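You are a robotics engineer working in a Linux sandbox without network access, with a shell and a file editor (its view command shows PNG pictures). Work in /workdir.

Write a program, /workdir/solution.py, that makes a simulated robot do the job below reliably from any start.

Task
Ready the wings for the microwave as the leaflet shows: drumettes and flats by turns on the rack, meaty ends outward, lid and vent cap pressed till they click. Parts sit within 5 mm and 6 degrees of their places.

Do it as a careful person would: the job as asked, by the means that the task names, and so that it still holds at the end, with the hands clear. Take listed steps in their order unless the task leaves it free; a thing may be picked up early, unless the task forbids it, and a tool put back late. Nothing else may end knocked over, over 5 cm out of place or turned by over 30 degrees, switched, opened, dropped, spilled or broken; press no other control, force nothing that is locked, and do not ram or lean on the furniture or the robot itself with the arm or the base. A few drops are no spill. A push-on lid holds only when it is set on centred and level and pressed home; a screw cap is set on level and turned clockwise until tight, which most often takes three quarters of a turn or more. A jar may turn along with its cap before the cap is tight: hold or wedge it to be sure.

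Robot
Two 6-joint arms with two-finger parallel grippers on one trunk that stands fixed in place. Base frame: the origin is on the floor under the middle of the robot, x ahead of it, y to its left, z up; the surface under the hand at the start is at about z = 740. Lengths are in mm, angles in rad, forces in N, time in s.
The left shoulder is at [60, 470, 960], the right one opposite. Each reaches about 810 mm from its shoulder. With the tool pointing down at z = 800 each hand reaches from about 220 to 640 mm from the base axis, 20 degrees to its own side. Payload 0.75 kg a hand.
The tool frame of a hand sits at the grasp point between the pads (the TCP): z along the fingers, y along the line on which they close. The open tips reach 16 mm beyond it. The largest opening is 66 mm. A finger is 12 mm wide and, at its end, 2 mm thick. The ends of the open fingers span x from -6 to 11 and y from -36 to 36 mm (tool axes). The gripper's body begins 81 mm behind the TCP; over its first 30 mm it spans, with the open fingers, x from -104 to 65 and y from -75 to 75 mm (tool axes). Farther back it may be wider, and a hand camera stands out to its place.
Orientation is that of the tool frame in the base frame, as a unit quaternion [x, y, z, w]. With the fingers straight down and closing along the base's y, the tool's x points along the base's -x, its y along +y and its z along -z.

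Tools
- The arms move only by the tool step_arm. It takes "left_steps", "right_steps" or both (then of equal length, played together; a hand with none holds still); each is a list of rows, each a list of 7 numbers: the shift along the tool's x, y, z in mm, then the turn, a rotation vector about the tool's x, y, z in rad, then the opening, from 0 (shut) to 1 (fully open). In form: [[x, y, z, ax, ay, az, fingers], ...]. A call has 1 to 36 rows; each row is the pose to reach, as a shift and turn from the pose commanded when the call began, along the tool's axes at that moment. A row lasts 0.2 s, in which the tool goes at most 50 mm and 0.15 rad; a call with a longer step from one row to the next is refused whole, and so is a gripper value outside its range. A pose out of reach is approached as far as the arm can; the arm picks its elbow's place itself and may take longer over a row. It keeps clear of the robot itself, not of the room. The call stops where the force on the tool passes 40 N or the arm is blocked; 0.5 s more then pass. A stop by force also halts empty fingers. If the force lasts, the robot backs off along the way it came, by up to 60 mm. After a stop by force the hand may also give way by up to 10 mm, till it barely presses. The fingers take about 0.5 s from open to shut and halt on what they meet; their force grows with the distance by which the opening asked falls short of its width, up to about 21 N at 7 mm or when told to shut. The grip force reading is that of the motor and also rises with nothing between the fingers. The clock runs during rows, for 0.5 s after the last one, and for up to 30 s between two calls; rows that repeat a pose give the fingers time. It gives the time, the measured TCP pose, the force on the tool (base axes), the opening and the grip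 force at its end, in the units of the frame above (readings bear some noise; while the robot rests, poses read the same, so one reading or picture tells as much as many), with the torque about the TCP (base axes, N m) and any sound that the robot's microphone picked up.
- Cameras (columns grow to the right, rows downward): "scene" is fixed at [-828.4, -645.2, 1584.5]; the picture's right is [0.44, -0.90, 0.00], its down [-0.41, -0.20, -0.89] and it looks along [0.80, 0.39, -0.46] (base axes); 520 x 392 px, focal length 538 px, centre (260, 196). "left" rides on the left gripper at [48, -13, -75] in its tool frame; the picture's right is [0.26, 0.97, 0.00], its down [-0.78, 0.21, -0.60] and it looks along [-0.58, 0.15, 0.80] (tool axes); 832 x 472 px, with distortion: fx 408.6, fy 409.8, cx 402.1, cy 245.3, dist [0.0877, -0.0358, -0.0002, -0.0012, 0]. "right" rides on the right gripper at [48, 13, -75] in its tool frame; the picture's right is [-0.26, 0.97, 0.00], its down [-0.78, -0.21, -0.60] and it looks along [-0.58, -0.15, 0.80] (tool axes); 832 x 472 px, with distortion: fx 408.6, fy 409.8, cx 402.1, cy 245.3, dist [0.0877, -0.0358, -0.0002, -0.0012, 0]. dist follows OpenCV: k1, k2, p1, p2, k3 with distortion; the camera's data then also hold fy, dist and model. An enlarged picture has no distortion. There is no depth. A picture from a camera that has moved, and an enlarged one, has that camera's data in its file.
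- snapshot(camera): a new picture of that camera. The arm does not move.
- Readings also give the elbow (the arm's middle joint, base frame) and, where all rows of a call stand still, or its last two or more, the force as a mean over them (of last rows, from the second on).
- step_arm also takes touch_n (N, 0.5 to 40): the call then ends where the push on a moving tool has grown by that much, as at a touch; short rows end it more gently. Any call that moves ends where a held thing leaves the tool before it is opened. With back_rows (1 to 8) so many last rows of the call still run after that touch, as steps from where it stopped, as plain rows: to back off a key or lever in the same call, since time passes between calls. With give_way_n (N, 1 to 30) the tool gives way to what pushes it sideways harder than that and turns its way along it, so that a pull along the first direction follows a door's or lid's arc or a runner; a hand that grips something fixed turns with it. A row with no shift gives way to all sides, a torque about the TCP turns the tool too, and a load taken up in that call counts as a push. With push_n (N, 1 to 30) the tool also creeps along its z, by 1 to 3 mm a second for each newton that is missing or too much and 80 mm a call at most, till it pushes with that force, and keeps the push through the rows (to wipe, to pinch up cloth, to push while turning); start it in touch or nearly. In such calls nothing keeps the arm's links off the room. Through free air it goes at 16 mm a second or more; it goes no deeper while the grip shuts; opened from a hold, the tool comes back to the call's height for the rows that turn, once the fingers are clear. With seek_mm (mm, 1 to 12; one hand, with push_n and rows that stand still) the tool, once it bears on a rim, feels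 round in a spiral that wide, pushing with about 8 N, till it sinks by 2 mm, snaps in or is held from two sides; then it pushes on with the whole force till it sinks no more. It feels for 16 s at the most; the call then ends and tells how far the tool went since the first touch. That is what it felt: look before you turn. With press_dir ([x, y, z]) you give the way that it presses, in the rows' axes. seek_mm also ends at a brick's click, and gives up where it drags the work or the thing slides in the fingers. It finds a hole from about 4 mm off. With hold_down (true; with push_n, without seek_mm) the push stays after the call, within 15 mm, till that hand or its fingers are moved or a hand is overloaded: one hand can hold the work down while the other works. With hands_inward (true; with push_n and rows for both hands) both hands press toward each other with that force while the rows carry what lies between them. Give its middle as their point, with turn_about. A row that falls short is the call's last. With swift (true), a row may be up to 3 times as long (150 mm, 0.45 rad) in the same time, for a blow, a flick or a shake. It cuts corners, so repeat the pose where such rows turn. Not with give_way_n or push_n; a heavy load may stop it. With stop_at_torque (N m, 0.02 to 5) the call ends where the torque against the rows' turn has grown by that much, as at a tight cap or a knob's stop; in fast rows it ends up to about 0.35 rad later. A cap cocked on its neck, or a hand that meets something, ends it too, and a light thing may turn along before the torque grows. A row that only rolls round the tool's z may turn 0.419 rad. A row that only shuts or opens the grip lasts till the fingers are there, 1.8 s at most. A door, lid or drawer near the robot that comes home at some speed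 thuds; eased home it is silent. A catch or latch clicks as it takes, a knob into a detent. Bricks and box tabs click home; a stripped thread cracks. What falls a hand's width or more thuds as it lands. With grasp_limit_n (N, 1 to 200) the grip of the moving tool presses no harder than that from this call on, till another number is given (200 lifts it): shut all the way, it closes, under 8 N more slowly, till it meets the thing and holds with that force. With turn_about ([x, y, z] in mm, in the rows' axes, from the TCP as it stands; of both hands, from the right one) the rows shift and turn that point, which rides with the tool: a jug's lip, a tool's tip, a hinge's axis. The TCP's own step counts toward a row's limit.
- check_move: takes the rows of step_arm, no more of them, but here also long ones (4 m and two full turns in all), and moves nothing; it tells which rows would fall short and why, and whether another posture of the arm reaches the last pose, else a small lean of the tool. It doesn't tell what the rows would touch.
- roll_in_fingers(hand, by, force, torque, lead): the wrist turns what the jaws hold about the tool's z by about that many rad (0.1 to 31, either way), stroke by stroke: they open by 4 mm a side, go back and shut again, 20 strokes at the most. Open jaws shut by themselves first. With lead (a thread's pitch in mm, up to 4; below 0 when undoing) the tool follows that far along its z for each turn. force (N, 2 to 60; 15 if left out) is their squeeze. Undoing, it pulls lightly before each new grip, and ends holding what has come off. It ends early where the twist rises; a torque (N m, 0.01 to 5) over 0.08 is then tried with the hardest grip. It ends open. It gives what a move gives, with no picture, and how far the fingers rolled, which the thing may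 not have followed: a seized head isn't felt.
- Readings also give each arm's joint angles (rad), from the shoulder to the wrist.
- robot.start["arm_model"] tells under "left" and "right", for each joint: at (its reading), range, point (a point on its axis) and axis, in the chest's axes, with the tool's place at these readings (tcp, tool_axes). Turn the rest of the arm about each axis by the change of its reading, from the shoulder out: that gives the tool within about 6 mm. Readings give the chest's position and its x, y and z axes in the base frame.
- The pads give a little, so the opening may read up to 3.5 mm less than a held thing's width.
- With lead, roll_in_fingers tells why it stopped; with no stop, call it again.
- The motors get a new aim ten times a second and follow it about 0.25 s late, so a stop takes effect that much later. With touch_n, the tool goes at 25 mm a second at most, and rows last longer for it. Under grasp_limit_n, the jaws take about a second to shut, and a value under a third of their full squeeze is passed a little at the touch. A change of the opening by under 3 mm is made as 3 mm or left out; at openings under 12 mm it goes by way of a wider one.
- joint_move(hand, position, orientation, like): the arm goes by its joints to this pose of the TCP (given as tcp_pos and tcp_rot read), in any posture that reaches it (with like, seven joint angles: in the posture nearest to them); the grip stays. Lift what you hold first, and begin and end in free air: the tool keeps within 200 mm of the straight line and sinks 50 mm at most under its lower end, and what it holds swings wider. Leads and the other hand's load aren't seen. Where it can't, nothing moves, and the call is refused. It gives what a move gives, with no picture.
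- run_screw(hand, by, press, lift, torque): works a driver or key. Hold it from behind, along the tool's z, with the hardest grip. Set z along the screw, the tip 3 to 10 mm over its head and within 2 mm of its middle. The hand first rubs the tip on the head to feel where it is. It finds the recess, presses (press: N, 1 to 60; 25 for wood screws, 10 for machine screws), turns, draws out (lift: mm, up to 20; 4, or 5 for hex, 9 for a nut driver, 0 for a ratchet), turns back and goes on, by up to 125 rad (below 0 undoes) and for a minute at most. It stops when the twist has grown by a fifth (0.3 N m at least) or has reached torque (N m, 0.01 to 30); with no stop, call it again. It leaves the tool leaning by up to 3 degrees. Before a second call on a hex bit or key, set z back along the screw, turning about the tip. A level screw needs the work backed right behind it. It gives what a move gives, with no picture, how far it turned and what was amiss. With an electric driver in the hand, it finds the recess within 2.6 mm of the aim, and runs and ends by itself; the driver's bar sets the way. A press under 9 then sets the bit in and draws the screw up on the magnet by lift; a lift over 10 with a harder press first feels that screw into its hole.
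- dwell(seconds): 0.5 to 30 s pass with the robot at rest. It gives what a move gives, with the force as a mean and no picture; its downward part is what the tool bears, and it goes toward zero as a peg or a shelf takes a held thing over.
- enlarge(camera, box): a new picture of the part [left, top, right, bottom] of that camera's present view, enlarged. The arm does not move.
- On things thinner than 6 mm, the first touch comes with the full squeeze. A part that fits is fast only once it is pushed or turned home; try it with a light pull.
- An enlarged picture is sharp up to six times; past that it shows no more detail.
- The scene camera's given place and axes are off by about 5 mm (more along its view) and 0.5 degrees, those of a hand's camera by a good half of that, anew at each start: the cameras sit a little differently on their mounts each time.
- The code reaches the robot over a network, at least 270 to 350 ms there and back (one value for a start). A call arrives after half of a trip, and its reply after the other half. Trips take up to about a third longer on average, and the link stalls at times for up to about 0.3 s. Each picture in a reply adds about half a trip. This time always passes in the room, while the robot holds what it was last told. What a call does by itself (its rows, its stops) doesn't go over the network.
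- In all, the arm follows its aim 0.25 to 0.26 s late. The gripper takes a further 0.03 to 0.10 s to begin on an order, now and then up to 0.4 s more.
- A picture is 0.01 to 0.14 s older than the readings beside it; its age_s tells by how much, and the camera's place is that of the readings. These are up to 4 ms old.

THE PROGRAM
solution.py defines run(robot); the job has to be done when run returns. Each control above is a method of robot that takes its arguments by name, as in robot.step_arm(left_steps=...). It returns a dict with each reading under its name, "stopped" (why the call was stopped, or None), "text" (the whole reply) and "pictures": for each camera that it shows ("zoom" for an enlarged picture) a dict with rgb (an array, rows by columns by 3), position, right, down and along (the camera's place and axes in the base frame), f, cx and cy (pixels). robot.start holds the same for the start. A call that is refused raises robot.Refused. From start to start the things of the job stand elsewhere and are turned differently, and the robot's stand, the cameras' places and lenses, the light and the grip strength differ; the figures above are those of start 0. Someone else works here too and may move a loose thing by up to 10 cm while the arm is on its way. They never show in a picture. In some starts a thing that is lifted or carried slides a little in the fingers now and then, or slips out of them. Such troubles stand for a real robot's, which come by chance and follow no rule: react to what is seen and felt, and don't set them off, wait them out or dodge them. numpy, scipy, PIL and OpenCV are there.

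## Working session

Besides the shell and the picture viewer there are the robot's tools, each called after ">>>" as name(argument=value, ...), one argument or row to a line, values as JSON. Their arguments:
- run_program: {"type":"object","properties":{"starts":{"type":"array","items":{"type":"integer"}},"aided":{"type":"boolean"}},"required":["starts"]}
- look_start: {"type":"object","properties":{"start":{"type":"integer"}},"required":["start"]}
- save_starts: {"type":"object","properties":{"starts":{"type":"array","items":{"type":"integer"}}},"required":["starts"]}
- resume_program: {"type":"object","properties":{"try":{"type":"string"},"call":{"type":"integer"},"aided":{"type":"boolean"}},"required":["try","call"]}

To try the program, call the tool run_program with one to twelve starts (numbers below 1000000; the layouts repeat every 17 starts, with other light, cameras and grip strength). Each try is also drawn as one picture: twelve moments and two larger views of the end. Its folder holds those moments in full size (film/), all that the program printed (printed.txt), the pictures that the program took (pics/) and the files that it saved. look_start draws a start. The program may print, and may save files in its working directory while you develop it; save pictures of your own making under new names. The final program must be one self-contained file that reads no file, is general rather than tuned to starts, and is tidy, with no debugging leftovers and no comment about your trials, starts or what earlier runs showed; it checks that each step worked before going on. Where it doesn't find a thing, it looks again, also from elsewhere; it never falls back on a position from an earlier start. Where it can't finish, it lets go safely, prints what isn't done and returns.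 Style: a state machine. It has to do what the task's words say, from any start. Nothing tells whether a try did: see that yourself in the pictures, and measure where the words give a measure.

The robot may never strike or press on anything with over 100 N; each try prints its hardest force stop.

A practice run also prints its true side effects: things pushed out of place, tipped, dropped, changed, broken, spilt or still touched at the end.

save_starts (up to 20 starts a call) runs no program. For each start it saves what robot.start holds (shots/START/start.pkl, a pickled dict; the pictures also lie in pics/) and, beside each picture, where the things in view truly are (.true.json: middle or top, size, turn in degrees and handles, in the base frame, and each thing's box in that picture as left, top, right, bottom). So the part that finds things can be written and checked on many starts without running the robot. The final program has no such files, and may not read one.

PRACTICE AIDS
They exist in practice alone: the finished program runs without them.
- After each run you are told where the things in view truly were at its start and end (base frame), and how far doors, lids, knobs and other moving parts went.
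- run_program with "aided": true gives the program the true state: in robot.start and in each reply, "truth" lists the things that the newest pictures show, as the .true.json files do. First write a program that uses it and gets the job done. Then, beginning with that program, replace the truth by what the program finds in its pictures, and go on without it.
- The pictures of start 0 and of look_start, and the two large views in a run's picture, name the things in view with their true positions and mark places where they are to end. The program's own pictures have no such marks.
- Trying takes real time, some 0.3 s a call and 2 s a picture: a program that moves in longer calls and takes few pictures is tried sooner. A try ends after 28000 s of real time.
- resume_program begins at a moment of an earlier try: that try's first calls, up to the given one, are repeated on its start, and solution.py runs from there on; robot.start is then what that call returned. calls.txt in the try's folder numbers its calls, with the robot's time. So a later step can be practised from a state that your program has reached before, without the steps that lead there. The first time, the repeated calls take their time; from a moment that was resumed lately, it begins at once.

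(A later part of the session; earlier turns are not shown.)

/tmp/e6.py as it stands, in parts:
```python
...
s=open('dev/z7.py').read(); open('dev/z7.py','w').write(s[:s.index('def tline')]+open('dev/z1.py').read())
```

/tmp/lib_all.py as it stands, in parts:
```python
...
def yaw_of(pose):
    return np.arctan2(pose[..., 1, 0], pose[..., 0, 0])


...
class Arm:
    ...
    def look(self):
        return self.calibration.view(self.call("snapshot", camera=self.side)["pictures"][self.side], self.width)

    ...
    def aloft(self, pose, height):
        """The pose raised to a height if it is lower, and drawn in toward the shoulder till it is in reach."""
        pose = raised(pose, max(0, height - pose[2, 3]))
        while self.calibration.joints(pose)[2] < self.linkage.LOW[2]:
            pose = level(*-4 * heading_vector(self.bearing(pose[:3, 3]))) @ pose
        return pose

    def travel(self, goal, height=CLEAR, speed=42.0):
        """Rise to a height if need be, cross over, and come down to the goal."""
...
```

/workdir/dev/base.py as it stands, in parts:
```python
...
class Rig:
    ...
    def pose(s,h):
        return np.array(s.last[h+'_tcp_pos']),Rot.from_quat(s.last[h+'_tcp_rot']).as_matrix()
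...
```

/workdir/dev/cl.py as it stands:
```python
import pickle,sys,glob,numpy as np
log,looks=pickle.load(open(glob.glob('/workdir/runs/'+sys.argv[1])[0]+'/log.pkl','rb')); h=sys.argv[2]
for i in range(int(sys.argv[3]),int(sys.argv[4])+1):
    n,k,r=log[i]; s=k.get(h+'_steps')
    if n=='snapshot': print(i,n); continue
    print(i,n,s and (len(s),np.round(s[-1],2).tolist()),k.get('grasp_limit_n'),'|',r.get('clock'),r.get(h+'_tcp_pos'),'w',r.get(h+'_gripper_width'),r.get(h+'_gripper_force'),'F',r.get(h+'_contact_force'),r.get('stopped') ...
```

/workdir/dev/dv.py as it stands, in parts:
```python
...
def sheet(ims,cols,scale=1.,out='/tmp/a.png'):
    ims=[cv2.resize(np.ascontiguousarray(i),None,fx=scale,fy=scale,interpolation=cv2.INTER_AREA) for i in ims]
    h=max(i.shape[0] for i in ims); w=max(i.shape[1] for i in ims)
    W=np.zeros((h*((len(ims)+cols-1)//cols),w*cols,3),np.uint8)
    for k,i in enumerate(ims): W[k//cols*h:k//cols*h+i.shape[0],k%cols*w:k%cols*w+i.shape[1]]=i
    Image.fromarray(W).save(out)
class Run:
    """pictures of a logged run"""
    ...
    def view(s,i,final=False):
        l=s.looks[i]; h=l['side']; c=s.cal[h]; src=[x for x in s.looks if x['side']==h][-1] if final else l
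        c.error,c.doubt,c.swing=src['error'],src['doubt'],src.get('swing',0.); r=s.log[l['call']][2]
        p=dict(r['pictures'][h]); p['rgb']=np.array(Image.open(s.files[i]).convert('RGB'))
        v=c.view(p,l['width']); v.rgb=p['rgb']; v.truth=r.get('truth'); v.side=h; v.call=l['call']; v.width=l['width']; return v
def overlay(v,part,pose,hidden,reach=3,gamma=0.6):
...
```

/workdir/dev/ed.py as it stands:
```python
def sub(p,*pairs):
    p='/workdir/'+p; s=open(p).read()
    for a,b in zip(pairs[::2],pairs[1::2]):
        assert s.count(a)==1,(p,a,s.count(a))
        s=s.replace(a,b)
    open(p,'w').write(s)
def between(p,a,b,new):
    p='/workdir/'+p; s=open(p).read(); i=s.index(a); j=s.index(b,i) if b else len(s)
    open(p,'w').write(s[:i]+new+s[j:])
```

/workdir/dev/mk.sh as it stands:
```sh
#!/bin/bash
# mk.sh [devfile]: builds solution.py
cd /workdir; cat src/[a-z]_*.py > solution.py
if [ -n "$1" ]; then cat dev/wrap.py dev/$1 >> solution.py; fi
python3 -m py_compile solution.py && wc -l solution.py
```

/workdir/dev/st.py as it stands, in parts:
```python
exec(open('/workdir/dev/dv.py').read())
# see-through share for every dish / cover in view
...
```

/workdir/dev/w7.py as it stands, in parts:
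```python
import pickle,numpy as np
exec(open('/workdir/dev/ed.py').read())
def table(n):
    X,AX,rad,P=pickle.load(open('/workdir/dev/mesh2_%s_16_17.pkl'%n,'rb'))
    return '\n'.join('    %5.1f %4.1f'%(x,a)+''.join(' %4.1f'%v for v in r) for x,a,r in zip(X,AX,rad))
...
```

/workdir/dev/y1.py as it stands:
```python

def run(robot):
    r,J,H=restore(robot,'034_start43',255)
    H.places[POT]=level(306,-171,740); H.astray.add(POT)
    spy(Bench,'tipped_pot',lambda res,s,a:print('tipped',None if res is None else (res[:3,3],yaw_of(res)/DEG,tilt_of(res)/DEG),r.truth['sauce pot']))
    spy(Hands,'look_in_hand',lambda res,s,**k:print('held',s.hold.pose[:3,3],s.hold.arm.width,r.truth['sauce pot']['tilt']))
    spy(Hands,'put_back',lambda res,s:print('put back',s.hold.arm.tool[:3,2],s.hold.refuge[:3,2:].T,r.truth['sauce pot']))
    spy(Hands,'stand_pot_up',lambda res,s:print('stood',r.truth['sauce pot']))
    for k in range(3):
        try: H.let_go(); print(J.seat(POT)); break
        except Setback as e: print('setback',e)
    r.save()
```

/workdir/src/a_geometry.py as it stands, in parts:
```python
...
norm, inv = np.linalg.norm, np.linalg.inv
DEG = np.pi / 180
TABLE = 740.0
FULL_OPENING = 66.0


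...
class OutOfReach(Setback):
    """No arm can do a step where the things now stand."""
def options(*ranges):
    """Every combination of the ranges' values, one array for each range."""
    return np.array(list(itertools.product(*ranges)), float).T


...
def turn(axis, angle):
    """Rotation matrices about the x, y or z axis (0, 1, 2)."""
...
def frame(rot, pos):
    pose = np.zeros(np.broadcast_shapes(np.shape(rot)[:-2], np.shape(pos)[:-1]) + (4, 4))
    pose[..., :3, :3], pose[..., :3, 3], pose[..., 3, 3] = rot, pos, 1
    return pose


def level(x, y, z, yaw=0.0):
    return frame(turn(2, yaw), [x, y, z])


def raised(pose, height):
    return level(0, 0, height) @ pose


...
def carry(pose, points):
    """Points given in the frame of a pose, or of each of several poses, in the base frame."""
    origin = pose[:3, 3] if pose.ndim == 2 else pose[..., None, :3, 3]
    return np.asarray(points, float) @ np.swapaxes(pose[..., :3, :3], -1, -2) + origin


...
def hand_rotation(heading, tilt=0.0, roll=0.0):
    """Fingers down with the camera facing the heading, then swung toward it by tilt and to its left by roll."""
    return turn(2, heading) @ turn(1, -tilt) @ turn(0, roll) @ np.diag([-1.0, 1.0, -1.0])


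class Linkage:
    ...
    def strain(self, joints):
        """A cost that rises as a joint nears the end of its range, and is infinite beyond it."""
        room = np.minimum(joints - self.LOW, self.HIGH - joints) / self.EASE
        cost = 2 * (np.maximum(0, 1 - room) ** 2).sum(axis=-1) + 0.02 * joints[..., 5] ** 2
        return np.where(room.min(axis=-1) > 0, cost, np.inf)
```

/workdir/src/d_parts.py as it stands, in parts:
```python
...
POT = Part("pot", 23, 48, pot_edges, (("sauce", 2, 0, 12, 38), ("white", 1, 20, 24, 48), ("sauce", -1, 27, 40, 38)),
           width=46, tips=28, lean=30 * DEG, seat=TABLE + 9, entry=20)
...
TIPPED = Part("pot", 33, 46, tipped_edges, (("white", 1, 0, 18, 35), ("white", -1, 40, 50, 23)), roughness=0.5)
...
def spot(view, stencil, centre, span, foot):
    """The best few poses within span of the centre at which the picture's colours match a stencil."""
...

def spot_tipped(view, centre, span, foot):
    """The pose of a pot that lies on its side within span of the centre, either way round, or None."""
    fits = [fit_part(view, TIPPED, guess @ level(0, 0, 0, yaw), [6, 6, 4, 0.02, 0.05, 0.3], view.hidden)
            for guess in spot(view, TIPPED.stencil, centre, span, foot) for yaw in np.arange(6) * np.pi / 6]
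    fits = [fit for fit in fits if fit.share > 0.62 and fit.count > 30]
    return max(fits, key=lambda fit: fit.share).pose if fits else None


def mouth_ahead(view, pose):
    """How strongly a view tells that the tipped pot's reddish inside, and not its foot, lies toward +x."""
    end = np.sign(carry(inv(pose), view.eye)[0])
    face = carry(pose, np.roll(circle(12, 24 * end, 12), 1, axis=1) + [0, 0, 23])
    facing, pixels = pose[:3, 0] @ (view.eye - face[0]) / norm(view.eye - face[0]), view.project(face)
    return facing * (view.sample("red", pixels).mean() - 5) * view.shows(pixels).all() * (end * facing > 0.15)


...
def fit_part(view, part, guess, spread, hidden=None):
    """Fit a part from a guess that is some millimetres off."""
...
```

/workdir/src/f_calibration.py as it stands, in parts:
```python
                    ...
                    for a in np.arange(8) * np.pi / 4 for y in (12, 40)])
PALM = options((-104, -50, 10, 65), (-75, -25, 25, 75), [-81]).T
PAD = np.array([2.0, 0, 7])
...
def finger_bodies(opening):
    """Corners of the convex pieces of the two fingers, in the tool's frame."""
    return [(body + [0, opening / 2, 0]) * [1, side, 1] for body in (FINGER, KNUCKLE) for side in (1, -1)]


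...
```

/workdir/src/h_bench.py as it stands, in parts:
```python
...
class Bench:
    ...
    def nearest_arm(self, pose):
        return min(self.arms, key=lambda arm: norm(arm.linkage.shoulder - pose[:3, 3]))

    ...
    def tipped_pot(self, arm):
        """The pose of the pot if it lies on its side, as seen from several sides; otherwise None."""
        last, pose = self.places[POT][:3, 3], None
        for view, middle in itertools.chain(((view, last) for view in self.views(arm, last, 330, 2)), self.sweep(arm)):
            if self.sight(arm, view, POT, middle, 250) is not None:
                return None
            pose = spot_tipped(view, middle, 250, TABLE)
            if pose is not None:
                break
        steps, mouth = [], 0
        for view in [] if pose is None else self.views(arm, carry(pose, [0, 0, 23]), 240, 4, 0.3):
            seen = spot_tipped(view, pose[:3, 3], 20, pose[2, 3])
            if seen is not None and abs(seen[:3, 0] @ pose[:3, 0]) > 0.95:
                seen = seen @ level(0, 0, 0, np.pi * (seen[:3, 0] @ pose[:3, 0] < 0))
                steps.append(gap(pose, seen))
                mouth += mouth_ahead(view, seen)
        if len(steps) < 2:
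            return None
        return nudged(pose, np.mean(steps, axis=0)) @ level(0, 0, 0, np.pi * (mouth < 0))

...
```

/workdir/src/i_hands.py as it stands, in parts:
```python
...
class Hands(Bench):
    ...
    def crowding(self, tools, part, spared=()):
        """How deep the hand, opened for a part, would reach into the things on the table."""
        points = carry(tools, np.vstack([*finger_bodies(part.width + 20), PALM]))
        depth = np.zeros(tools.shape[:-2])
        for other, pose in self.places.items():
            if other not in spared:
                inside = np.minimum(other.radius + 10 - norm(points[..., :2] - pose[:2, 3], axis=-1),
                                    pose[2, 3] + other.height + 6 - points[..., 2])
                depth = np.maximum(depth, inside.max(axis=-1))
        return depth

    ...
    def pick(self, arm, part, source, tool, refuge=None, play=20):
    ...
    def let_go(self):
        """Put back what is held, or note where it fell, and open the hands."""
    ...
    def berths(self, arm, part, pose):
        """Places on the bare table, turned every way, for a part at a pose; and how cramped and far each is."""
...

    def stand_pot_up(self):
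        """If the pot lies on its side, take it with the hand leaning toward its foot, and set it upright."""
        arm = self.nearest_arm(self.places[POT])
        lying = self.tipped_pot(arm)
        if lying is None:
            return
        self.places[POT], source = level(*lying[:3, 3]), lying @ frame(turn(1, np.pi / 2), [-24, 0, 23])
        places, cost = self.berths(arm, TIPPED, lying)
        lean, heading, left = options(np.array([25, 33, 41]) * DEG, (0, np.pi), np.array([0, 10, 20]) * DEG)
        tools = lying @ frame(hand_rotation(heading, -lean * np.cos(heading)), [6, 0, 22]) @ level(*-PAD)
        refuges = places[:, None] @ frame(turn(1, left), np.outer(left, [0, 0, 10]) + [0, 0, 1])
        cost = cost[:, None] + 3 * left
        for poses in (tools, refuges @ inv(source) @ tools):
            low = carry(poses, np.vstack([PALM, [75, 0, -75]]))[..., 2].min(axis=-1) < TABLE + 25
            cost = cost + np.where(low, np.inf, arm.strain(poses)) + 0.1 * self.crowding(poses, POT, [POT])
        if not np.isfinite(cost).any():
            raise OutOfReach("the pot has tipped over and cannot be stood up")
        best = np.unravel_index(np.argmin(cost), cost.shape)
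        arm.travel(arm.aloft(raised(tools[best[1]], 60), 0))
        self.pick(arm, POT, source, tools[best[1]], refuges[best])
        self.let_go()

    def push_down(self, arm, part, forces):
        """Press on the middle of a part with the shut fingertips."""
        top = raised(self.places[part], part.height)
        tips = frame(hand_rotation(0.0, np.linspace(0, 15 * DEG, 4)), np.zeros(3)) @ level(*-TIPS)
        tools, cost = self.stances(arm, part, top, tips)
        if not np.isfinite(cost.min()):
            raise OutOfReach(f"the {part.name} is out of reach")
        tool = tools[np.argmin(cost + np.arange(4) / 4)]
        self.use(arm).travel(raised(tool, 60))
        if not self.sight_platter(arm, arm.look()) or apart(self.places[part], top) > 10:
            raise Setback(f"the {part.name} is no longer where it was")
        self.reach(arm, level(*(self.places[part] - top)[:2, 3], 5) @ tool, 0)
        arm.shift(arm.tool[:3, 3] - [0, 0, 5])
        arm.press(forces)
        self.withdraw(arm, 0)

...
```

```bash
cd /workdir; head -12 runs/037_start0/printed.txt | cut -c1-200
```

```text
right hand would fall short: row 1 (row 1: the arm would meet the robot's body; short by 82.0 mm and 0.0 rad; no clear posture reaches the last pose from here)
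h0.0 t0.0 x160 ['BODY z760 px85 pz835 s0', 'BODY z780 px85 pz855 s0', 'BODY z800 px85 pz875 s0', 'BODY z830 px85 pz905 s0', 'ok z860 px85 pz935 s0']
h0.0 t0.0 x190 ['BODY z760 px115 pz835 s0', 'BODY z780 px115 pz855 s0', 'BODY z800 px115 pz875 s0', 'ok z830 px115 pz905 s0', 'ok z860 px115 pz935 s0']
h0.0 t0.0 x220 ['ok z760 px145 pz835 s0', 'ok z780 px145 pz855 s0', 'ok z800 px145 pz875 s0', 'ok z830 px145 pz905 s0', 'ok z860 px145 pz935 s0']
h0.0 t0.0 x250 ['ok z760 px175 pz835 s0', 'ok z780 px175 pz855 s0', 'ok z800 px175 pz875 s0', 'ok z830 px175 pz905 s0', 'ok z860 px175 pz935 s0']
h0.0 t0.5 x160 ['BODY z760 px58 pz790 s0', 'BODY z780 px58 pz810 s0', 'BODY z800 px58 pz830 s0', 'BODY z830 px58 pz860 s0', 'ok z860 px58 pz890 s0']
h0.0 t0.5 x190 ['BODY z760 px88 pz790 s0', 'BODY z780 px88 pz810 s0', 'BODY z800 px88 pz830 s0', 'ok z830 px88 pz860 s0', 'ok z860 px88 pz890 s0']
h0.0 t0.5 x220 ['BODY z760 px118 pz790 s0', 'BODY z780 px118 pz810 s0', 'BODY z800 px118 pz830 s0', 'ok z830 px118 pz860 s0', 'ok z860 px118 pz890 s0']
h0.0 t0.5 x250 ['BODY z760 px148 pz790 s0', 'BODY z780 px148 pz810 s0', 'ok z800 px148 pz830 s0', 'ok z830 px148 pz860 s0', 'ok z860 px148 pz890 s0']
h2.5 t0.0 x160 ['BODY z760 px32 pz841 s0', 'BODY z780 px32 pz861 s0', 'BODY z800 px32 pz881 s0', 'BODY z830 px32 pz911 s0', 'ok z860 px32 pz941 s0']
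h2.5 t0.0 x190 ['BODY z760 px62 pz841 s0', 'BODY z780 px62 pz861 s0', 'BODY z800 px62 pz881 s0', 'BODY z830 px62 pz911 s0', 'ok z860 px62 pz941 s0']
h2.5 t0.0 x220 ['BODY z760 px92 pz841 s0', 'BODY z780 px92 pz861 s0', 'ok z800 px92 pz881 s0', 'ok z830 px92 pz911 s0', 'ok z860 px92 pz941 s0']
```

```bash
cd /workdir; cat dev/ed.py; python3 - <<'E'
exec(open('/workdir/dev/ed.py').read())
sub('src/f_calibration.py','PALM = options((-104, -50, 10, 65), (-75, -25, 25, 75), [-81]).T','PALM = options((-104, -50, 10, 70), (-75, -25, 25, 75), [-81]).T')
sub('src/a_geometry.py','TABLE = 740.0\n','TABLE = 740.0\nDECK_EDGE, DECK_TOP = 175.0, 845.0  # the hands keep this far from the deck on which the arms stand\n')
sub('src/i_hands.py','''        """How deep the hand, opened for a part, would reach into the things on the table."""
        points = carry(tools, np.vstack([*finger_bodies(part.width + 20), PALM]))
        depth = np.zeros(tools.shape[:-2])
''','''        """How deep the hand, opened for a part, would reach into the deck or the things on the table."""
        points = carry(tools, np.vstack([*finger_bodies(part.width + 20), PALM]))
        depth = np.minimum(DECK_EDGE - points[..., 0], DECK_TOP - points[..., 2]).max(axis=-1).clip(0)
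''')
between('src/i_hands.py','    def stand_pot_up(self):','    def push_down(','''    def stand_pot_up(self):
        """If the pot lies on its side, take it with the hand leaning over its mouth, and set it upright.

        Where there is no room for that, it is first carried to a freer place as it lies.
        """
        lean, heading, tilt_left = options((0, 25, 33, 41), (0, 180), (0, 10, 20, 90)) * DEG
        for _ in range(3):
            arm = self.nearest_arm(self.places[POT])
            lying = self.tipped_pot(arm)
            if lying is None:
                return
            self.places[POT], source = level(*lying[:3, 3]), lying @ frame(turn(1, np.pi / 2), [-24, 0, 23])
            places, cost = self.berths(arm, TIPPED, lying)
            tools = lying @ frame(hand_rotation(heading, -lean * np.cos(heading)), [6, 0, 22]) @ level(*-PAD)
            refuges = places[:, None] @ frame(turn(1, tilt_left), np.outer(6 * tilt_left + 1, [0, 0, 1]))
            cost = cost[:, None] + 3 * tilt_left
            for poses in (tools, refuges @ inv(source) @ tools):
                low = carry(poses, PALM)[..., 2].min(axis=-1) < TABLE + 25
                cost = cost + np.where(low, np.inf, arm.strain(poses)) + 0.5 * self.crowding(poses, POT, [POT])
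            if not np.isfinite(cost).any():
                raise OutOfReach("the pot has tipped over and cannot be stood up")
            best = np.unravel_index(np.argmin(cost), cost.shape)
            arm.travel(arm.aloft(raised(tools[best[1]], 60), 0))
            seen = spot_tipped(arm.look(), lying[:3, 3], 40, lying[2, 3])
            if seen is not None:
                rolled_on = level(*(seen - lying)[:2, 3], 0)
                self.pick(arm, POT, rolled_on @ source, rolled_on @ tools[best[1]], refuges[best])
                self.let_go()

''')
E
dev/mk.sh y1.py
```

```text
def sub(p,*pairs):
    p='/workdir/'+p; s=open(p).read()
    for a,b in zip(pairs[::2],pairs[1::2]):
        assert s.count(a)==1,(p,a,s.count(a))
        s=s.replace(a,b)
    open(p,'w').write(s)
def between(p,a,b,new):
    p='/workdir/'+p; s=open(p).read(); i=s.index(a); j=s.index(b,i) if b else len(s)
    open(p,'w').write(s[:i]+new+s[j:])
2037 solution.py
```

>>> resume_program(
  try="034_start43",
  call=255,
  aided=true,
)

```text
start 43: the program ran to its end; ended at 1448 s after 445 calls; force stops 0; side effects: none; picture: runs/038_start43/film.png
truly, at the start (base frame, mm): round baking dish middle [440.0, 10.0, 755.0], turned -86.0 degrees; crisping rack middle [667.0, 307.0, 752.0], turned -76.0 degrees; barbecue drumette middle [309.0, 432.0, 762.0], turned 9.0 degrees; honey wing flat middle [407.0, 376.0, 760.0], turned 2.0 degrees; barbecue drumette middle [324.0, 241.0, 762.0], turned -177.0 degrees; honey wing flat middle [412.0, 312.0, 760.0], turned 7.0 degrees; barbecue drumette middle [313.0, 368.0, 762.0], turned -172.0 degrees; honey wing flat middle [402.0, 440.0, 760.0], turned 0.0 degrees; barbecue drumette middle [320.0, 304.0, 762.0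], turned 10.0 degrees; honey wing flat middle [418.0, 248.0, 760.0], turned -179.0 degrees; sauce pot middle [303.0, -173.0, 764.0], turned 60.0 degrees; splash cover middle [555.0, -360.0, 787.0], turned 91.0 degrees; sauce pot lid middle [374.0, -291.0, 751.0], turned 169.0 degrees; vent cap middle [350.0, -439.0, 748.0], turned -100.0 degrees; wing pan middle [363.0, 340.0, 747.0], turned -85.0 degrees
truly, at the end (base frame, mm): round baking dish middle [382.0, 6.0, 755.0], turned -87.0 degrees; crisping rack middle [382.0, 5.0, 757.0], turned -76.0 degrees; barbecue drumette middle [309.0, 432.0, 762.0], turned 9.0 degrees; honey wing flat middle [407.0, 376.0, 760.0], turned 2.0 degrees; barbecue drumette middle [324.0, 241.0, 762.0], turned -177.0 degrees; honey wing flat middle [412.0, 312.0, 760.0], turned 7.0 degrees; barbecue drumette middle [313.0, 368.0, 762.0], turned -172.0 degrees; honey wing flat middle [402.0, 440.0, 760.0], turned 0.0 degrees; barbecue drumette middle [320.0, 304.0, 762.0], turned 10.0 degrees; honey wing flat middle [418.0, 248.0, 760.0], turned -179.0 degrees; sauce pot middle [253.0, -200.0, 763.0], turned 116.0 degrees; splash cover middle [555.0, -360.0, 787.0], turned 91.0 degrees; sauce pot lid middle [374.0, -291.0, 751.0], turned 169.0 degrees; vent cap middle [350.0, -439.0, 748.0], turned -100.0 degrees; wing pan middle [363.0, 340.0, 747.0], turned -85.0 degrees
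.76,  738.44]), np.float64(-154.28933062581527), np.float64(0.6099378180128466)) {'name': 'sauce pot', 'centre': [253.0, -200.0, 763.0], 'size': [46.0, 46.0, 48.0], 'yaw': 116.0, 'tilt': 90, 'foot_top_z': [731.0, 795.0]}
tipped (array([ 255.71, -198.14,  738.41]), np.float64(-154.9332379145523), np.float64(0.794546653516592)) {'name': 'sauce pot', 'centre': [253.0, -200.0, 763.0], 'size': [46.0, 46.0, 48.0], 'yaw': 116.0, 'tilt': 90, 'foot_top_z': [731.0, 795.0]}
stood {'name': 'sauce pot', 'centre': [253.0, -200.0, 763.0], 'size': [46.0, 46.0, 48.0], 'yaw': 116.0, 'tilt': 90, 'foot_top_z': [731.0, 795.0]}
setback the pot is not to be seen
tipped (array([ 254.48, -198.69,  739.02]), np.float64(-154.01361829362693), np.float64(0.6207061589487027)) {'name': 'sauce pot', 'centre': [253.0, -200.0, 763.0], 'size': [46.0, 46.0, 48.0], 'yaw': 116.0, 'tilt': 90, 'foot_top_z': [731.0, 795.0]}
tipped (array([ 255.88, -198.29,  738.34]), np.float64(-155.38035532804702), np.float64(1.088546703300735)) {'name': 'sauce pot', 'centre': [253.0, -200.0, 763.0], 'size': [46.0, 46.0, 48.0], 'yaw': 116.0, 'tilt': 90, 'foot_top_z': [731.0, 795.0]}
tipped (array([ 255.57, -198.46,  738.65]), np.float64(-154.79983968589065), np.float64(0.8188883488324683)) {'name': 'sauce pot', 'centre': [253.0, -200.0, 763.0], 'size': [46.0, 46.0, 48.0], 'yaw': 116.0, 'tilt': 90, 'foot_top_z': [731.0, 795.0]}
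stood {'name': 'sauce pot', 'centre': [253.0, -200.0, 763.0], 'size': [46.0, 46.0, 48.0], 'yaw': 116.0, 'tilt': 90, 'foot_top_z': [731.0, 795.0]}
setback the pot is not to be seen
tipped (array([ 254.79, -198.53,  738.53]), np.float64(-153.90340145902482), np.float64(0.5594871001501394)) {'name': 'sauce pot', 'centre': [253.0, -200.0, 763.0], 'size': [46.0, 46.0, 48.0], 'yaw': 116.0, 'tilt': 90, 'foot_top_z': [731.0, 795.0]}
tipped (array([ 255.48, -198.32,  738.58]), np.float64(-154.94748527799194), np.float64(0.7945936003049532)) {'name': 'sauce pot', 'centre': [253.0, -200.0, 763.0], 'size': [46.0, 46.0, 48.0], 'yaw': 116.0, 'tilt': 90, 'foot_top_z': [731.0, 795.0]}
tipped (array([ 255.77, -198.18,  738.73]), np.float64(-155.0902688711781), np.float64(0.9143253327947843)) {'name': 'sauce pot', 'centre': [253.0, -200.0, 763.0], 'size': [46.0, 46.0, 48.0], 'yaw': 116.0, 'tilt': 90, 'foot_top_z': [731.0, 795.0]}
stood {'name': 'sauce pot', 'centre': [253.0, -200.0, 763.0], 'size': [46.0, 46.0, 48.0], 'yaw': 116.0, 'tilt': 90, 'foot_top_z': [731.0, 795.0]}
setback the pot is not to be seen
```

```bash
cd /workdir; cat dev/dv.py; python3 dev/cl.py 038_start43 right 30 40 | cut -c1-200; ls runs/038_start43/pics | head -20
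```

```text
import pickle,glob,json,sys,os
src=''.join(open(f).read() for f in sorted(glob.glob('/workdir/src/[a-z]_*.py')))
open('/tmp/lib_all.py','w').write(src)
exec(compile(src,'/tmp/lib_all.py','exec'))
from PIL import Image
np.set_printoptions(precision=2, suppress=True, linewidth=170)
def tcp(r,h): return frame(Rotation.from_quat(r[h+'_tcp_rot']).as_matrix(),r[h+'_tcp_pos'])
def oldlog(run):
    L=pickle.load(open('/workdir/runs/'+run+'/log.pkl','rb')); out=[]; last=None
    for n,k,r in L:
        if 'left_tcp_pos' in r: last=r
        for c,p in r['pictures'].items():
            out.append(dict(pic=p,kind=c,cam=k['camera'] if c=='zoom' else c,read=last,truth=r.get('truth')))
    return L[0][2],out
def dots(im,uv,col=(255,0,255),s=1,r=1):
    for u in uv:
        if 0<=u[0]<im.shape[1]/s and 0<=u[1]<im.shape[0]/s:
            c=(int(round((u[0]+.5)*s-.5)),int(round((u[1]+.5)*s-.5)))
            if r: cv2.circle(im,c,r,col,-1)
            else: im[min(c[1],im.shape[0]-1),min(c[0],im.shape[1]-1)]=col
def sheet(ims,cols,scale=1.,out='/tmp/a.png'):
    ims=[cv2.resize(np.ascontiguousarray(i),None,fx=scale,fy=scale,interpolation=cv2.INTER_AREA) for i in ims]
    h=max(i.shape[0] for i in ims); w=max(i.shape[1] for i in ims)
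    W=np.zeros((h*((len(ims)+cols-1)//cols),w*cols,3),np.uint8)
    for k,i in enumerate(ims): W[k//cols*h:k//cols*h+i.shape[0],k%cols*w:k%cols*w+i.shape[1]]=i
    Image.fromarray(W).save(out)
class Run:
    """pictures of a logged run"""
    def __init__(s,run):
        s.dir=glob.glob('/workdir/runs/'+run+'*')[0] if not os.path.isdir('/workdir/runs/'+run) else '/workdir/runs/'+run
        s.log,s.looks=pickle.load(open(s.dir+'/log.pkl','rb')); s.start=s.log[0][2]
        s.files=[f for f in sorted(glob.glob(s.dir+'/pics/*.png'),key=lambda f:int(os.path.basename(f).split('_')[0])) if not os.path.basename(f).startswith('000')]
        s.files=s.files[len(s.files)-len(s.looks):]; s.cal={}
        for h in ('left','right'):
            s.cal[h]=Calibration(Linkage(s.start,h),tcp(s.start,h),dict(s.start['pictures'][h],rgb=np.array(Image.open(s.dir+'/pics/000_%s.png'%h).convert('RGB'))))
    def __len__(s): return len(s.looks)
    def view(s,i,final=False):
        l=s.looks[i]; h=l['side']; c=s.cal[h]; src=[x for x in s.looks if x['side']==h][-1] if final else l
        c.error,c.doubt,c.swing=src['error'],src['doubt'],src.get('swing',0.); r=s.log[l['call']][2]
        p=dict(r['pictures'][h]); p['rgb']=np.array(Image.open(s.files[i]).convert('RGB'))
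        v=c.view(p,l['width']); v.rgb=p['rgb']; v.truth=r.get('truth'); v.side=h; v.call=l['call']; v.width=l['width']; return v
def overlay(v,part,pose,hidden,reach=3,gamma=0.6):
    im=(255*(v.rgb/255.)**gamma).astype(np.uint8)
    im[hidden>0]=im[hidden>0]//2+np.array([0,0,50],np.uint8)
    local,normal,found,good=trace(v,pose,part.edges(carry(inv(pose),v.eye)),reach,hidden)
    px=v.project(carry(pose,local)); miss=((found-px)*normal).sum(1)
    ok=good&(abs(miss)<1.2*max(1,part.roughness*v.focal[0]/norm(pose[:3,3]-v.eye)/1.2))
    dots(im,px[ok],(0,255,0),r=1); dots(im,px[good&~ok],(255,255,0),r=1); dots(im,px[~good],(255,0,0),r=1)
    return im
30 snapshot
31 joint_move None None | 650.1 [386.0, -269.7, 1094.7] w 66.1 0.1 F [-3.4, -2.0, -3.2] None
32 step_arm (17, [106.95, -9.03, 226.72, 0.11, -0.2, -0.98, 1.0]) None | 654.4 [252.7, -204.3, 900.7] w 66.1 0.1 F [-0.1, 0.0, 3.4] None
33 step_arm (7, [-0.91, -0.96, 72.95, -0.0, 0.0, 0.02, 1.0]) None | 656.6 [253.3, -204.4, 827.6] w 66.1 0.1 F [-0.2, 0.5, 3.6] None
34 snapshot
35 step_arm (5, [-4.58, 1.72, -80.42, -0.01, -0.02, -0.01, 1.0]) None | 659.9 [253.3, -204.9, 896.7] w 66.1 0.1 F [0.5, -0.1, -4.5] None
36 joint_move None None | 661.0 [252.9, -204.9, 897.1] w 66.1 0.0 F [-0.2, 1.0, -0.3] None
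37 step_arm (9, [44.45, -0.4, -84.58, 0.04, 0.2, -0.52, 1.0]) None | 663.6 [213.2, -225.1, 977.2] w 66.1 0.2 F [-0.1, -0.8, -4.1] None
38 snapshot
39 joint_move None None | 666.8 [213.3, -224.8, 978.1] w 66.1 0.1 F [0.1, 0.7, -0.1] None
40 step_arm (6, [6.14, -10.04, 83.55, 0.01, -0.29, -0.01, 1.0]) None | 668.9 [208.1, -249.8, 898.5] w 66.1 0.0 F [3.2, 6.3, -0.6] None
309_right.json
309_right.png
312_right.json
312_right.png
316_right.json
316_right.png
319_right.json
319_right.png
324_right.json
324_right.png
327_right.json
327_right.png
330_right.json
330_right.png
333_right.json
333_right.png
338_right.json
338_right.png
342_right.json
342_right.png
```

```bash
cd /workdir; cat > /tmp/v.py <<'E'
exec(open('/workdir/dev/dv.py').read().replace("s.dir+'/pics/000_%s.png'","'/workdir/runs/034_start43/pics/000_%s.png'"))
R=Run('038_start43')
i=[k for k,l in enumerate(R.looks) if l['call']==34][0]
v=R.view(i); lying=level(255.7,-198.2,738.4,-155*DEG)
print(list(spot(v,TIPPED.stencil,lying[:3,3],40,738.4)))
f=fit_part(v,TIPPED,lying,[6,6,4,.02,.05,.3],v.hidden); print(f.share,f.count,f.pose[:3,3],yaw_of(f.pose)/DEG)
sheet([overlay(v,TIPPED,f.pose,v.hidden)],1)
E
python3 /tmp/v.py
```

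```text
[array([[   1. ,   -0. ,    0. ,  265.7],
       [   0. ,    1. ,    0. , -195.7],
       [   0. ,    0. ,    1. ,  738.4],
       [   0. ,    0. ,    0. ,    1. ]]), array([[   1. ,   -0. ,    0. ,  235.7],
       [   0. ,    1. ,    0. , -203.2],
       [   0. ,    0. ,    1. ,  738.4],
       [   0. ,    0. ,    0. ,    1. ]])]
0.7176470588235294 61 [ 255.48 -198.71  739.13] -153.35131083330947
```

View /tmp/a.png

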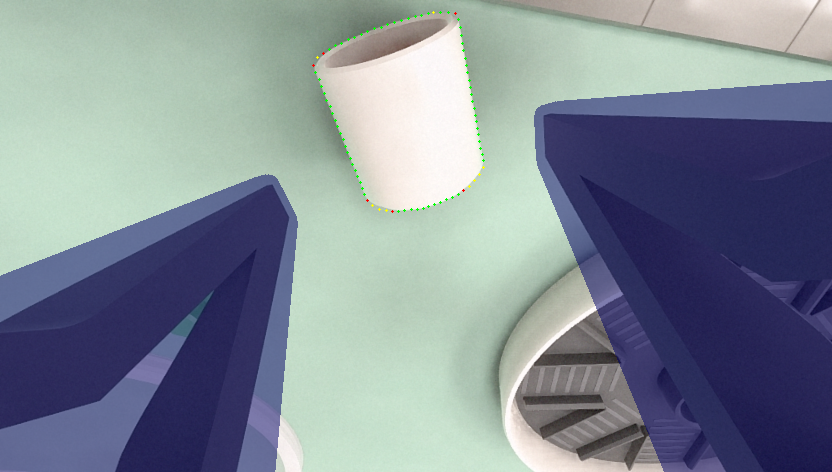

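```bash
cd /workdir; python3 - <<'E'
exec(open('/workdir/dev/ed.py').read())
between('src/d_parts.py','def spot_tipped(','def mouth_ahead(','''def spot_tipped(view, centre, span, known=None):
    """The pose of a pot on its side, either way round: near a known pose, or within span of the centre; or None."""
    guesses = [guess @ level(0, 0, 0, yaw)
               for guess in spot(view, TIPPED.stencil, centre, span, TABLE) for yaw in np.arange(6) * np.pi / 6]
    fits = [fit_part(view, TIPPED, guess, [6, 6, 4, 0.02, 0.05, 0.3], view.hidden)
            for guess in guesses + ([] if known is None else [known])]
    fits = [fit for fit in fits if fit.share > 0.58 and fit.count > 30]
    return max(fits, key=lambda fit: fit.share).pose if fits else None


''')
sub('src/h_bench.py','spot_tipped(view, middle, 250, TABLE)','spot_tipped(view, middle, 250)','spot_tipped(view, pose[:3, 3], 20, pose[2, 3])','spot_tipped(view, pose[:3, 3], 20, pose)')
sub('src/i_hands.py','spot_tipped(arm.look(), lying[:3, 3], 40, lying[2, 3])','spot_tipped(arm.look(), lying[:3, 3], 30, lying)')
E
dev/mk.sh y1.py
```

```text
2039 solution.py
```

>>> resume_program(
  try="034_start43",
  call=255,
  aided=true,
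)

```text
start 43: the program ran to its end; ended at 1004 s after 194 calls; force stops 0; side effects: none; picture: runs/039_start43/film.png
truly, at the start (base frame, mm): round baking dish middle [440.0, 10.0, 755.0], turned -86.0 degrees; crisping rack middle [667.0, 307.0, 752.0], turned -76.0 degrees; barbecue drumette middle [309.0, 432.0, 762.0], turned 9.0 degrees; honey wing flat middle [407.0, 376.0, 760.0], turned 2.0 degrees; barbecue drumette middle [324.0, 241.0, 762.0], turned -177.0 degrees; honey wing flat middle [412.0, 312.0, 760.0], turned 7.0 degrees; barbecue drumette middle [313.0, 368.0, 762.0], turned -172.0 degrees; honey wing flat middle [402.0, 440.0, 760.0], turned 0.0 degrees; barbecue drumette middle [320.0, 304.0, 762.0], turned 10.0 degrees; honey wing flat middle [418.0, 248.0, 760.0], turned -179.0 degrees; sauce pot middle [303.0, -173.0, 764.0], turned 60.0 degrees; splash cover middle [555.0, -360.0, 787.0], turned 91.0 degrees; sauce pot lid middle [374.0, -291.0, 751.0], turned 169.0 degrees; vent cap middle [350.0, -439.0, 748.0], turned -100.0 degrees; wing pan middle [363.0, 340.0, 747.0], turned -85.0 degrees
truly, at the end (base frame, mm): round baking dish middle [382.0, 6.0, 755.0], turned -87.0 degrees; crisping rack middle [383.0, 7.0, 757.0], turned -76.0 degrees; barbecue drumette middle [309.0, 432.0, 762.0], turned 9.0 degrees; honey wing flat middle [407.0, 376.0, 760.0], turned 2.0 degrees; barbecue drumette middle [324.0, 241.0, 762.0], turned -177.0 degrees; honey wing flat middle [412.0, 312.0, 760.0], turned 7.0 degrees; barbecue drumette middle [313.0, 368.0, 762.0], turned -172.0 degrees; honey wing flat middle [402.0, 440.0, 760.0], turned 0.0 degrees; barbecue drumette middle [320.0, 304.0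, 762.0], turned 10.0 degrees; honey wing flat middle [418.0, 248.0, 760.0], turned -179.0 degrees; sauce pot middle [383.0, 7.0, 773.0], turned -73.0 degrees; splash cover middle [555.0, -360.0, 787.0], turned 91.0 degrees; sauce pot lid middle [374.0, -291.0, 751.0], turned 169.0 degrees; vent cap middle [350.0, -439.0, 748.0], turned -100.0 degrees; wing pan middle [363.0, 340.0, 747.0], turned -85.0 degrees
tipped (array([ 254.67, -198.51,  738.69]), np.float64(-153.94030139318966), np.float64(0.5797468592341746)) {'name': 'sauce pot', 'centre': [253.0, -200.0, 763.0], 'size': [46.0, 46.0, 48.0], 'yaw': 116.0, 'tilt': 90, 'foot_top_z': [731.0, 795.0]}
held [-28.96  -0.1    5.48] 43.7 90
put back [-0.01 -0.   -1.  ] [[  -0.87    0.5     0.  ]
 [ 430.   -569.15  750.42]] {'name': 'sauce pot', 'centre': [402.0, -559.0, 764.0], 'size': [46.0, 46.0, 48.0], 'yaw': 60.0, 'tilt': 90, 'foot_top_z': [732.0, 796.0]}
tipped (array([ 411.91, -551.98,  739.31]), np.float64(149.20917267042873), np.float64(1.8089516574878712)) {'name': 'sauce pot', 'centre': [404.0, -555.0, 763.0], 'size': [46.0, 46.0, 48.0], 'yaw': 60.0, 'tilt': 90, 'foot_top_z': [731.0, 796.0]}
held [-30.33  -0.3    5.58] 43.7 90
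put back [ 0.  0. -1.] [[  -1.      0.      0.  ]
 [ 550.   -599.15  750.42]] {'name': 'sauce pot', 'centre': [520.0, -603.0, 764.0], 'size': [46.0, 46.0, 48.0], 'yaw': 89.0, 'tilt': 89, 'foot_top_z': [731.0, 797.0]}
tipped (array([ 526.59, -595.84,  739.5 ]), np.float64(-179.87679638776154), np.float64(0.2461908623637271)) {'name': 'sauce pot', 'centre': [519.0, -600.0, 763.0], 'size': [46.0, 46.0, 48.0], 'yaw': 90.0, 'tilt': 90, 'foot_top_z': [731.0, 795.0]}
held [30.44  0.66 18.41] 44.0 90
put back [ 0.43  0.71 -0.56] [[  0.09   0.15   0.98]
 [640.   -89.15 742.05]] {'name': 'sauce pot', 'centre': [640.0, -95.0, 767.0], 'size': [46.0, 46.0, 48.0], 'yaw': -72.0, 'tilt': 9, 'foot_top_z': [738.0, 796.0]}
stood {'name': 'sauce pot', 'centre': [639.0, -98.0, 764.0], 'size': [46.0, 46.0, 48.0], 'yaw': -72.0, 'tilt': 0, 'foot_top_z': [740.0, 788.0]}
held [19.62  0.05 39.77] 43.7 0
held [19.62  0.05 39.77] 43.7 0
held [19.62  0.05 39.77] 43.7 0
held [19.62  0.05 39.77] 43.7 0
True
```

```bash
cd /workdir; sed -i 's/cost = cost\[:, None\] + 3 \* tilt_left/cost = cost[:, None] + 4 * tilt_left/' src/i_hands.py; dev/mk.sh z1.py
```

```text
2067 solution.py
```

>>> run_program(
  starts=[42,46,48,49,51],
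  aided=true,
)

```text
start 42: the program ran to its end; ended at 1054 s after 440 calls; force stops 0; side effects: none; picture: runs/040_start42/film.png
truly, at the start (base frame, mm): round baking dish middle [592.0, -114.0, 755.0], turned -164.0 degrees; crisping rack middle [734.0, 224.0, 752.0], turned 176.0 degrees; barbecue drumette middle [436.0, 350.0, 762.0], turned 5.0 degrees; honey wing flat middle [530.0, 287.0, 760.0], turned -2.0 degrees; barbecue drumette middle [438.0, 158.0, 762.0], turned 179.0 degrees; honey wing flat middle [531.0, 223.0, 760.0], turned 3.0 degrees; barbecue drumette middle [436.0, 286.0, 762.0], turned -176.0 degrees; honey wing flat middle [529.0, 351.0, 760.0], turned -4.0 degrees; barbecue drumette middle [438.0, 222.0, 762.0], turned 6.0 degrees; honey wing flat middle [533.0, 159.0, 760.0], turned 177.0 degrees; sauce pot middle [384.0, -172.0, 764.0], turned 144.0 degrees; splash cover middle [655.0, -467.0, 787.0], turned 11.0 degrees; sauce pot lid middle [433.0, -375.0, 751.0], turned 41.0 degrees; vent cap middle [410.0, -553.0, 748.0], turned -108.0 degrees; wing pan middle [484.0, 254.0, 747.0], turned -89.0 degrees
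truly, at the end (base frame, mm): round baking dish middle [468.0, -31.0, 755.0], turned -167.0 degrees; crisping rack middle [709.0, 130.0, 752.0], turned 177.0 degrees; barbecue drumette middle [436.0, 350.0, 762.0], turned 5.0 degrees; honey wing flat middle [530.0, 287.0, 760.0], turned -2.0 degrees; barbecue drumette middle [438.0, 158.0, 762.0], turned 179.0 degrees; honey wing flat middle [531.0, 223.0, 760.0], turned 3.0 degrees; barbecue drumette middle [436.0, 286.0, 762.0], turned -176.0 degrees; honey wing flat middle [529.0, 351.0, 760.0], turned -4.0 degrees; barbecue drumette middle [438.0, 222.0, 762.0], turned 6.0 degrees; honey wing flat middle [533.0, 159.0, 760.0], turned 177.0 degrees; sauce pot middle [384.0, -172.0, 764.0], turned 144.0 degrees; splash cover middle [655.0, -467.0, 787.0], turned 11.0 degrees; sauce pot lid middle [433.0, -375.0, 751.0], turned 41.0 degrees; vent cap middle [410.0, -553.0, 748.0], turned -108.0 degrees; wing pan middle [484.0, 254.0, 747.0], turned -89.0 degrees
rack in the dish: the rack or its place is out of reach
rack in the dish: the rack or its place is out of reach
rack in the dish: the rack or its place is out of reach
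rack in the dish: the rack or its place is out of reach
rack in the dish: the rack or its place is out of reach
rack in the dish: the rack or its place is out of reach
rack in the dish: the rack or its place is out of reach
rack in the dish: the rack or its place is out of reach
rack in the dish: the rack or its place is out of reach
rack in the dish: the rack or its place is out of reach
Not done: rack in the dish, sauce pot in the hub, lid clicked on, dish in reach, drumettes on the rack, flats on the rack, cover on the dish, vent cap clicked on
calls 441 looks 113 clock 1041.1 1053.7

start 46: the program ran to its end; ended at 2107 s after 928 calls; force stops 0; side effects: none; picture: runs/040_start46/film.png
truly, at the start (base frame, mm): round baking dish middle [554.0, -233.0, 755.0], turned 99.0 degrees; crisping rack middle [675.0, 159.0, 752.0], turned -94.0 degrees; barbecue drumette middle [344.0, 255.0, 762.0], turned 7.0 degrees; honey wing flat middle [440.0, 196.0, 760.0], turned 0.0 degrees; barbecue drumette middle [352.0, 64.0, 762.0], turned -179.0 degrees; honey wing flat middle [443.0, 132.0, 760.0], turned 5.0 degrees; barbecue drumette middle [346.0, 192.0, 762.0], turned -174.0 degrees; honey wing flat middle [437.0, 260.0, 760.0], turned -2.0 degrees; barbecue drumette middle [350.0, 127.0, 762.0], turned 8.0 degrees; honey wing flat middle [447.0, 68.0, 760.0], turned 179.0 degrees; sauce pot middle [360.0, -260.0, 764.0], turned -39.0 degrees; splash cover middle [552.0, -572.0, 787.0], turned -97.0 degrees; sauce pot lid middle [354.0, -447.0, 751.0], turned 69.0 degrees; vent cap middle [339.0, -542.0, 748.0], turned 136.0 degrees; wing pan middle [395.0, 162.0, 747.0], turned -87.0 degrees
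truly, at the end (base frame, mm): round baking dish middle [410.0, -109.0, 755.0], turned 100.0 degrees; crisping rack middle [410.0, -110.0, 757.0], turned -126.0 degrees; barbecue drumette middle [370.0, -168.0, 767.0], turned 55.0 degrees; honey wing flat middle [481.0, -100.0, 765.0], turned -170.0 degrees; barbecue drumette middle [469.0, -151.0, 767.0], turned 145.0 degrees; barbecue drumette middle [352.0, -69.0, 767.0], turned -34.0 degrees; honey wing flat middle [420.0, -180.0, 765.0], turned 100.0 degrees; barbecue drumette middle [453.0, -53.0, 767.0], turned -126.0 degrees; honey wing flat middle [398.0, -40.0, 765.0], turned -79.0 degrees; sauce pot middle [411.0, -110.0, 773.0], turned -39.0 degrees; splash cover middle [411.0, -109.0, 809.0], turned -98.0 degrees; sauce pot lid middle [411.0, -110.0, 802.0], turned 69.0 degrees; vent cap middle [411.0, -109.0, 854.0], turned 136.0 degrees; wing pan middle [395.0, 162.0, 747.0], turned -87.0 degrees
The wings are ready for the microwave.
calls 929 looks 187 clock 1953.0 2106.6

start 48: the program ran to its end; ended at 2226 s after 946 calls; force stops 0; side effects: none; picture: runs/040_start48/film.png
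truly, at the start (base frame, mm): round baking dish middle [525.0, -128.0, 755.0], turned -73.0 degrees; crisping rack middle [694.0, 222.0, 752.0], turned -71.0 degrees; barbecue drumette middle [365.0, 303.0, 762.0], turned 8.0 degrees; honey wing flat middle [462.0, 245.0, 760.0], turned 1.0 degrees; barbecue drumette middle [377.0, 111.0, 762.0], turned -178.0 degrees; honey wing flat middle [466.0, 181.0, 760.0], turned 6.0 degrees; barbecue drumette middle [368.0, 239.0, 762.0], turned -173.0 degrees; honey wing flat middle [458.0, 309.0, 760.0], turned -1.0 degrees; barbecue drumette middle [374.0, 175.0, 762.0], turned 9.0 degrees; honey wing flat middle [471.0, 117.0, 760.0], turned 180.0 degrees; sauce pot middle [319.0, -87.0, 764.0], turned 138.0 degrees; splash cover middle [593.0, -450.0, 787.0], turned 175.0 degrees; sauce pot lid middle [347.0, -419.0, 751.0], turned -34.0 degrees; vent cap middle [405.0, -591.0, 748.0], turned 165.0 degrees; wing pan middle [418.0, 210.0, 747.0], turned -86.0 degrees
truly, at the end (base frame, mm): round baking dish middle [423.0, -62.0, 755.0], turned -72.0 degrees; crisping rack middle [426.0, -60.0, 757.0], turned -118.0 degrees; barbecue drumette middle [488.0, -94.0, 767.0], turned 152.0 degrees; honey wing flat middle [495.0, -41.0, 765.0], turned -162.0 degrees; barbecue drumette middle [364.0, -26.0, 767.0], turned -27.0 degrees; honey wing flat middle [356.0, -80.0, 765.0], turned 18.0 degrees; barbecue drumette middle [460.0, 3.0, 767.0], turned -118.0 degrees; honey wing flat middle [448.0, -128.0, 765.0], turned 108.0 degrees; barbecue drumette middle [394.0, -124.0, 767.0], turned 63.0 degrees; honey wing flat middle [405.0, 8.0, 765.0], turned -73.0 degrees; sauce pot middle [426.0, -60.0, 773.0], turned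 136.0 degrees; splash cover middle [425.0, -63.0, 809.0], turned 175.0 degrees; sauce pot lid middle [426.0, -60.0, 802.0], turned 81.0 degrees; vent cap middle [425.0, -63.0, 854.0], turned 163.0 degrees; wing pan middle [418.0, 210.0, 747.0], turned -86.0 degrees
flats on the rack: the fingers missed the flat
The wings are ready for the microwave.
calls 947 looks 189 clock 2070.3 2226.1

start 49: the program ran to its end; ended at 2136 s after 927 calls; force stops 0; side effects: none; picture: runs/040_start49/film.png
truly, at the start (base frame, mm): round baking dish middle [466.0, -8.0, 755.0], turned -176.0 degrees; crisping rack middle [670.0, 280.0, 752.0], turned -92.0 degrees; barbecue drumette middle [348.0, 417.0, 762.0], turned 9.0 degrees; honey wing flat middle [446.0, 361.0, 760.0], turned 2.0 degrees; barbecue drumette middle [363.0, 226.0, 762.0], turned -177.0 degrees; honey wing flat middle [451.0, 298.0, 760.0], turned 7.0 degrees; barbecue drumette middle [352.0, 354.0, 762.0], turned -172.0 degrees; honey wing flat middle [441.0, 425.0, 760.0], turned 0.0 degrees; barbecue drumette middle [359.0, 289.0, 762.0], turned 10.0 degrees; honey wing flat middle [458.0, 234.0, 760.0], turned -179.0 degrees; sauce pot middle [399.0, -234.0, 764.0], turned -155.0 degrees; splash cover middle [595.0, -344.0, 787.0], turned -89.0 degrees; sauce pot lid middle [420.0, -342.0, 751.0], turned 178.0 degrees; vent cap middle [355.0, -459.0, 748.0], turned 43.0 degrees; wing pan middle [402.0, 325.0, 747.0], turned -85.0 degrees
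truly, at the end (base frame, mm): round baking dish middle [406.0, -42.0, 755.0], turned -176.0 degrees; crisping rack middle [410.0, -41.0, 757.0], turned -92.0 degrees; barbecue drumette middle [407.0, -111.0, 767.0], turned 89.0 degrees; honey wing flat middle [358.0, -90.0, 765.0], turned 45.0 degrees; barbecue drumette middle [413.0, 31.0, 767.0], turned -90.0 degrees; honey wing flat middle [361.0, 11.0, 765.0], turned -45.0 degrees; barbecue drumette middle [339.0, -39.0, 767.0], turned 0.0 degrees; honey wing flat middle [458.0, -95.0, 765.0], turned 135.0 degrees; barbecue drumette middle [483.0, -44.0, 767.0], turned -179.0 degrees; honey wing flat middle [462.0, 8.0, 765.0], turned -136.0 degrees; sauce pot middle [410.0, -40.0, 773.0], turned -158.0 degrees; splash cover middle [408.0, -41.0, 809.0], turned -88.0 degrees; sauce pot lid middle [410.0, -40.0, 802.0], turned 177.0 degrees; vent cap middle [408.0, -41.0, 854.0], turned 43.0 degrees; wing pan middle [402.0, 325.0, 747.0], turned -85.0 degrees
looking round: the dish is too hard to see
looking round: the dish is too hard to see
drumettes on the rack: the fingers missed the drumette
The wings are ready for the microwave.
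calls 928 looks 212 clock 1994.6 2135.8

start 51: the program ran to its end; ended at 1753 s after 755 calls; force stops 0; side effects: none; picture: runs/040_start51/film.png
truly, at the start (base frame, mm): round baking dish middle [565.0, 3.0, 755.0], turned -2.0 degrees; crisping rack middle [681.0, 302.0, 752.0], turned -73.0 degrees; barbecue drumette middle [367.0, 396.0, 762.0], turned 4.0 degrees; honey wing flat middle [460.0, 332.0, 760.0], turned -3.0 degrees; barbecue drumette middle [365.0, 204.0, 762.0], turned 178.0 degrees; honey wing flat middle [460.0, 268.0, 760.0], turned 2.0 degrees; barbecue drumette middle [365.0, 332.0, 762.0], turned -177.0 degrees; honey wing flat middle [460.0, 396.0, 760.0], turned -5.0 degrees; barbecue drumette middle [367.0, 268.0, 762.0], turned 5.0 degrees; honey wing flat middle [461.0, 204.0, 760.0], turned 176.0 degrees; sauce pot middle [330.0, 114.0, 764.0], turned -52.0 degrees; splash cover middle [507.0, -311.0, 787.0], turned -84.0 degrees; sauce pot lid middle [307.0, -293.0, 751.0], turned 78.0 degrees; vent cap middle [322.0, -386.0, 748.0], turned -169.0 degrees; wing pan middle [413.0, 300.0, 747.0], turned -90.0 degrees
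truly, at the end (base frame, mm): round baking dish middle [413.0, -36.0, 755.0], turned -3.0 degrees; crisping rack middle [412.0, -40.0, 757.0], turned -75.0 degrees; barbecue drumette middle [431.0, -107.0, 767.0], turned 106.0 degrees; honey wing flat middle [376.0, -101.0, 765.0], turned 63.0 degrees; barbecue drumette middle [394.0, 28.0, 767.0], turned -73.0 degrees; honey wing flat middle [448.0, 21.0, 765.0], turned -118.0 degrees; barbecue drumette middle [343.0, -60.0, 767.0], turned 19.0 degrees; honey wing flat middle [472.0, -76.0, 765.0], turned 151.0 degrees; barbecue drumette middle [483.0, -21.0, 767.0], turned -161.0 degrees; honey wing flat middle [349.0, -4.0, 765.0], turned -29.0 degrees; sauce pot middle [412.0, -39.0, 773.0], turned -53.0 degrees; splash cover middle [414.0, -35.0, 809.0], turned -83.0 degrees; sauce pot lid middle [412.0, -39.0, 802.0], turned 78.0 degrees; vent cap middle [414.0, -35.0, 854.0], turned -168.0 degrees; wing pan middle [413.0, 300.0, 747.0], turned -90.0 degrees
The wings are ready for the microwave.
calls 756 looks 163 clock 1620.6 1752.7
```

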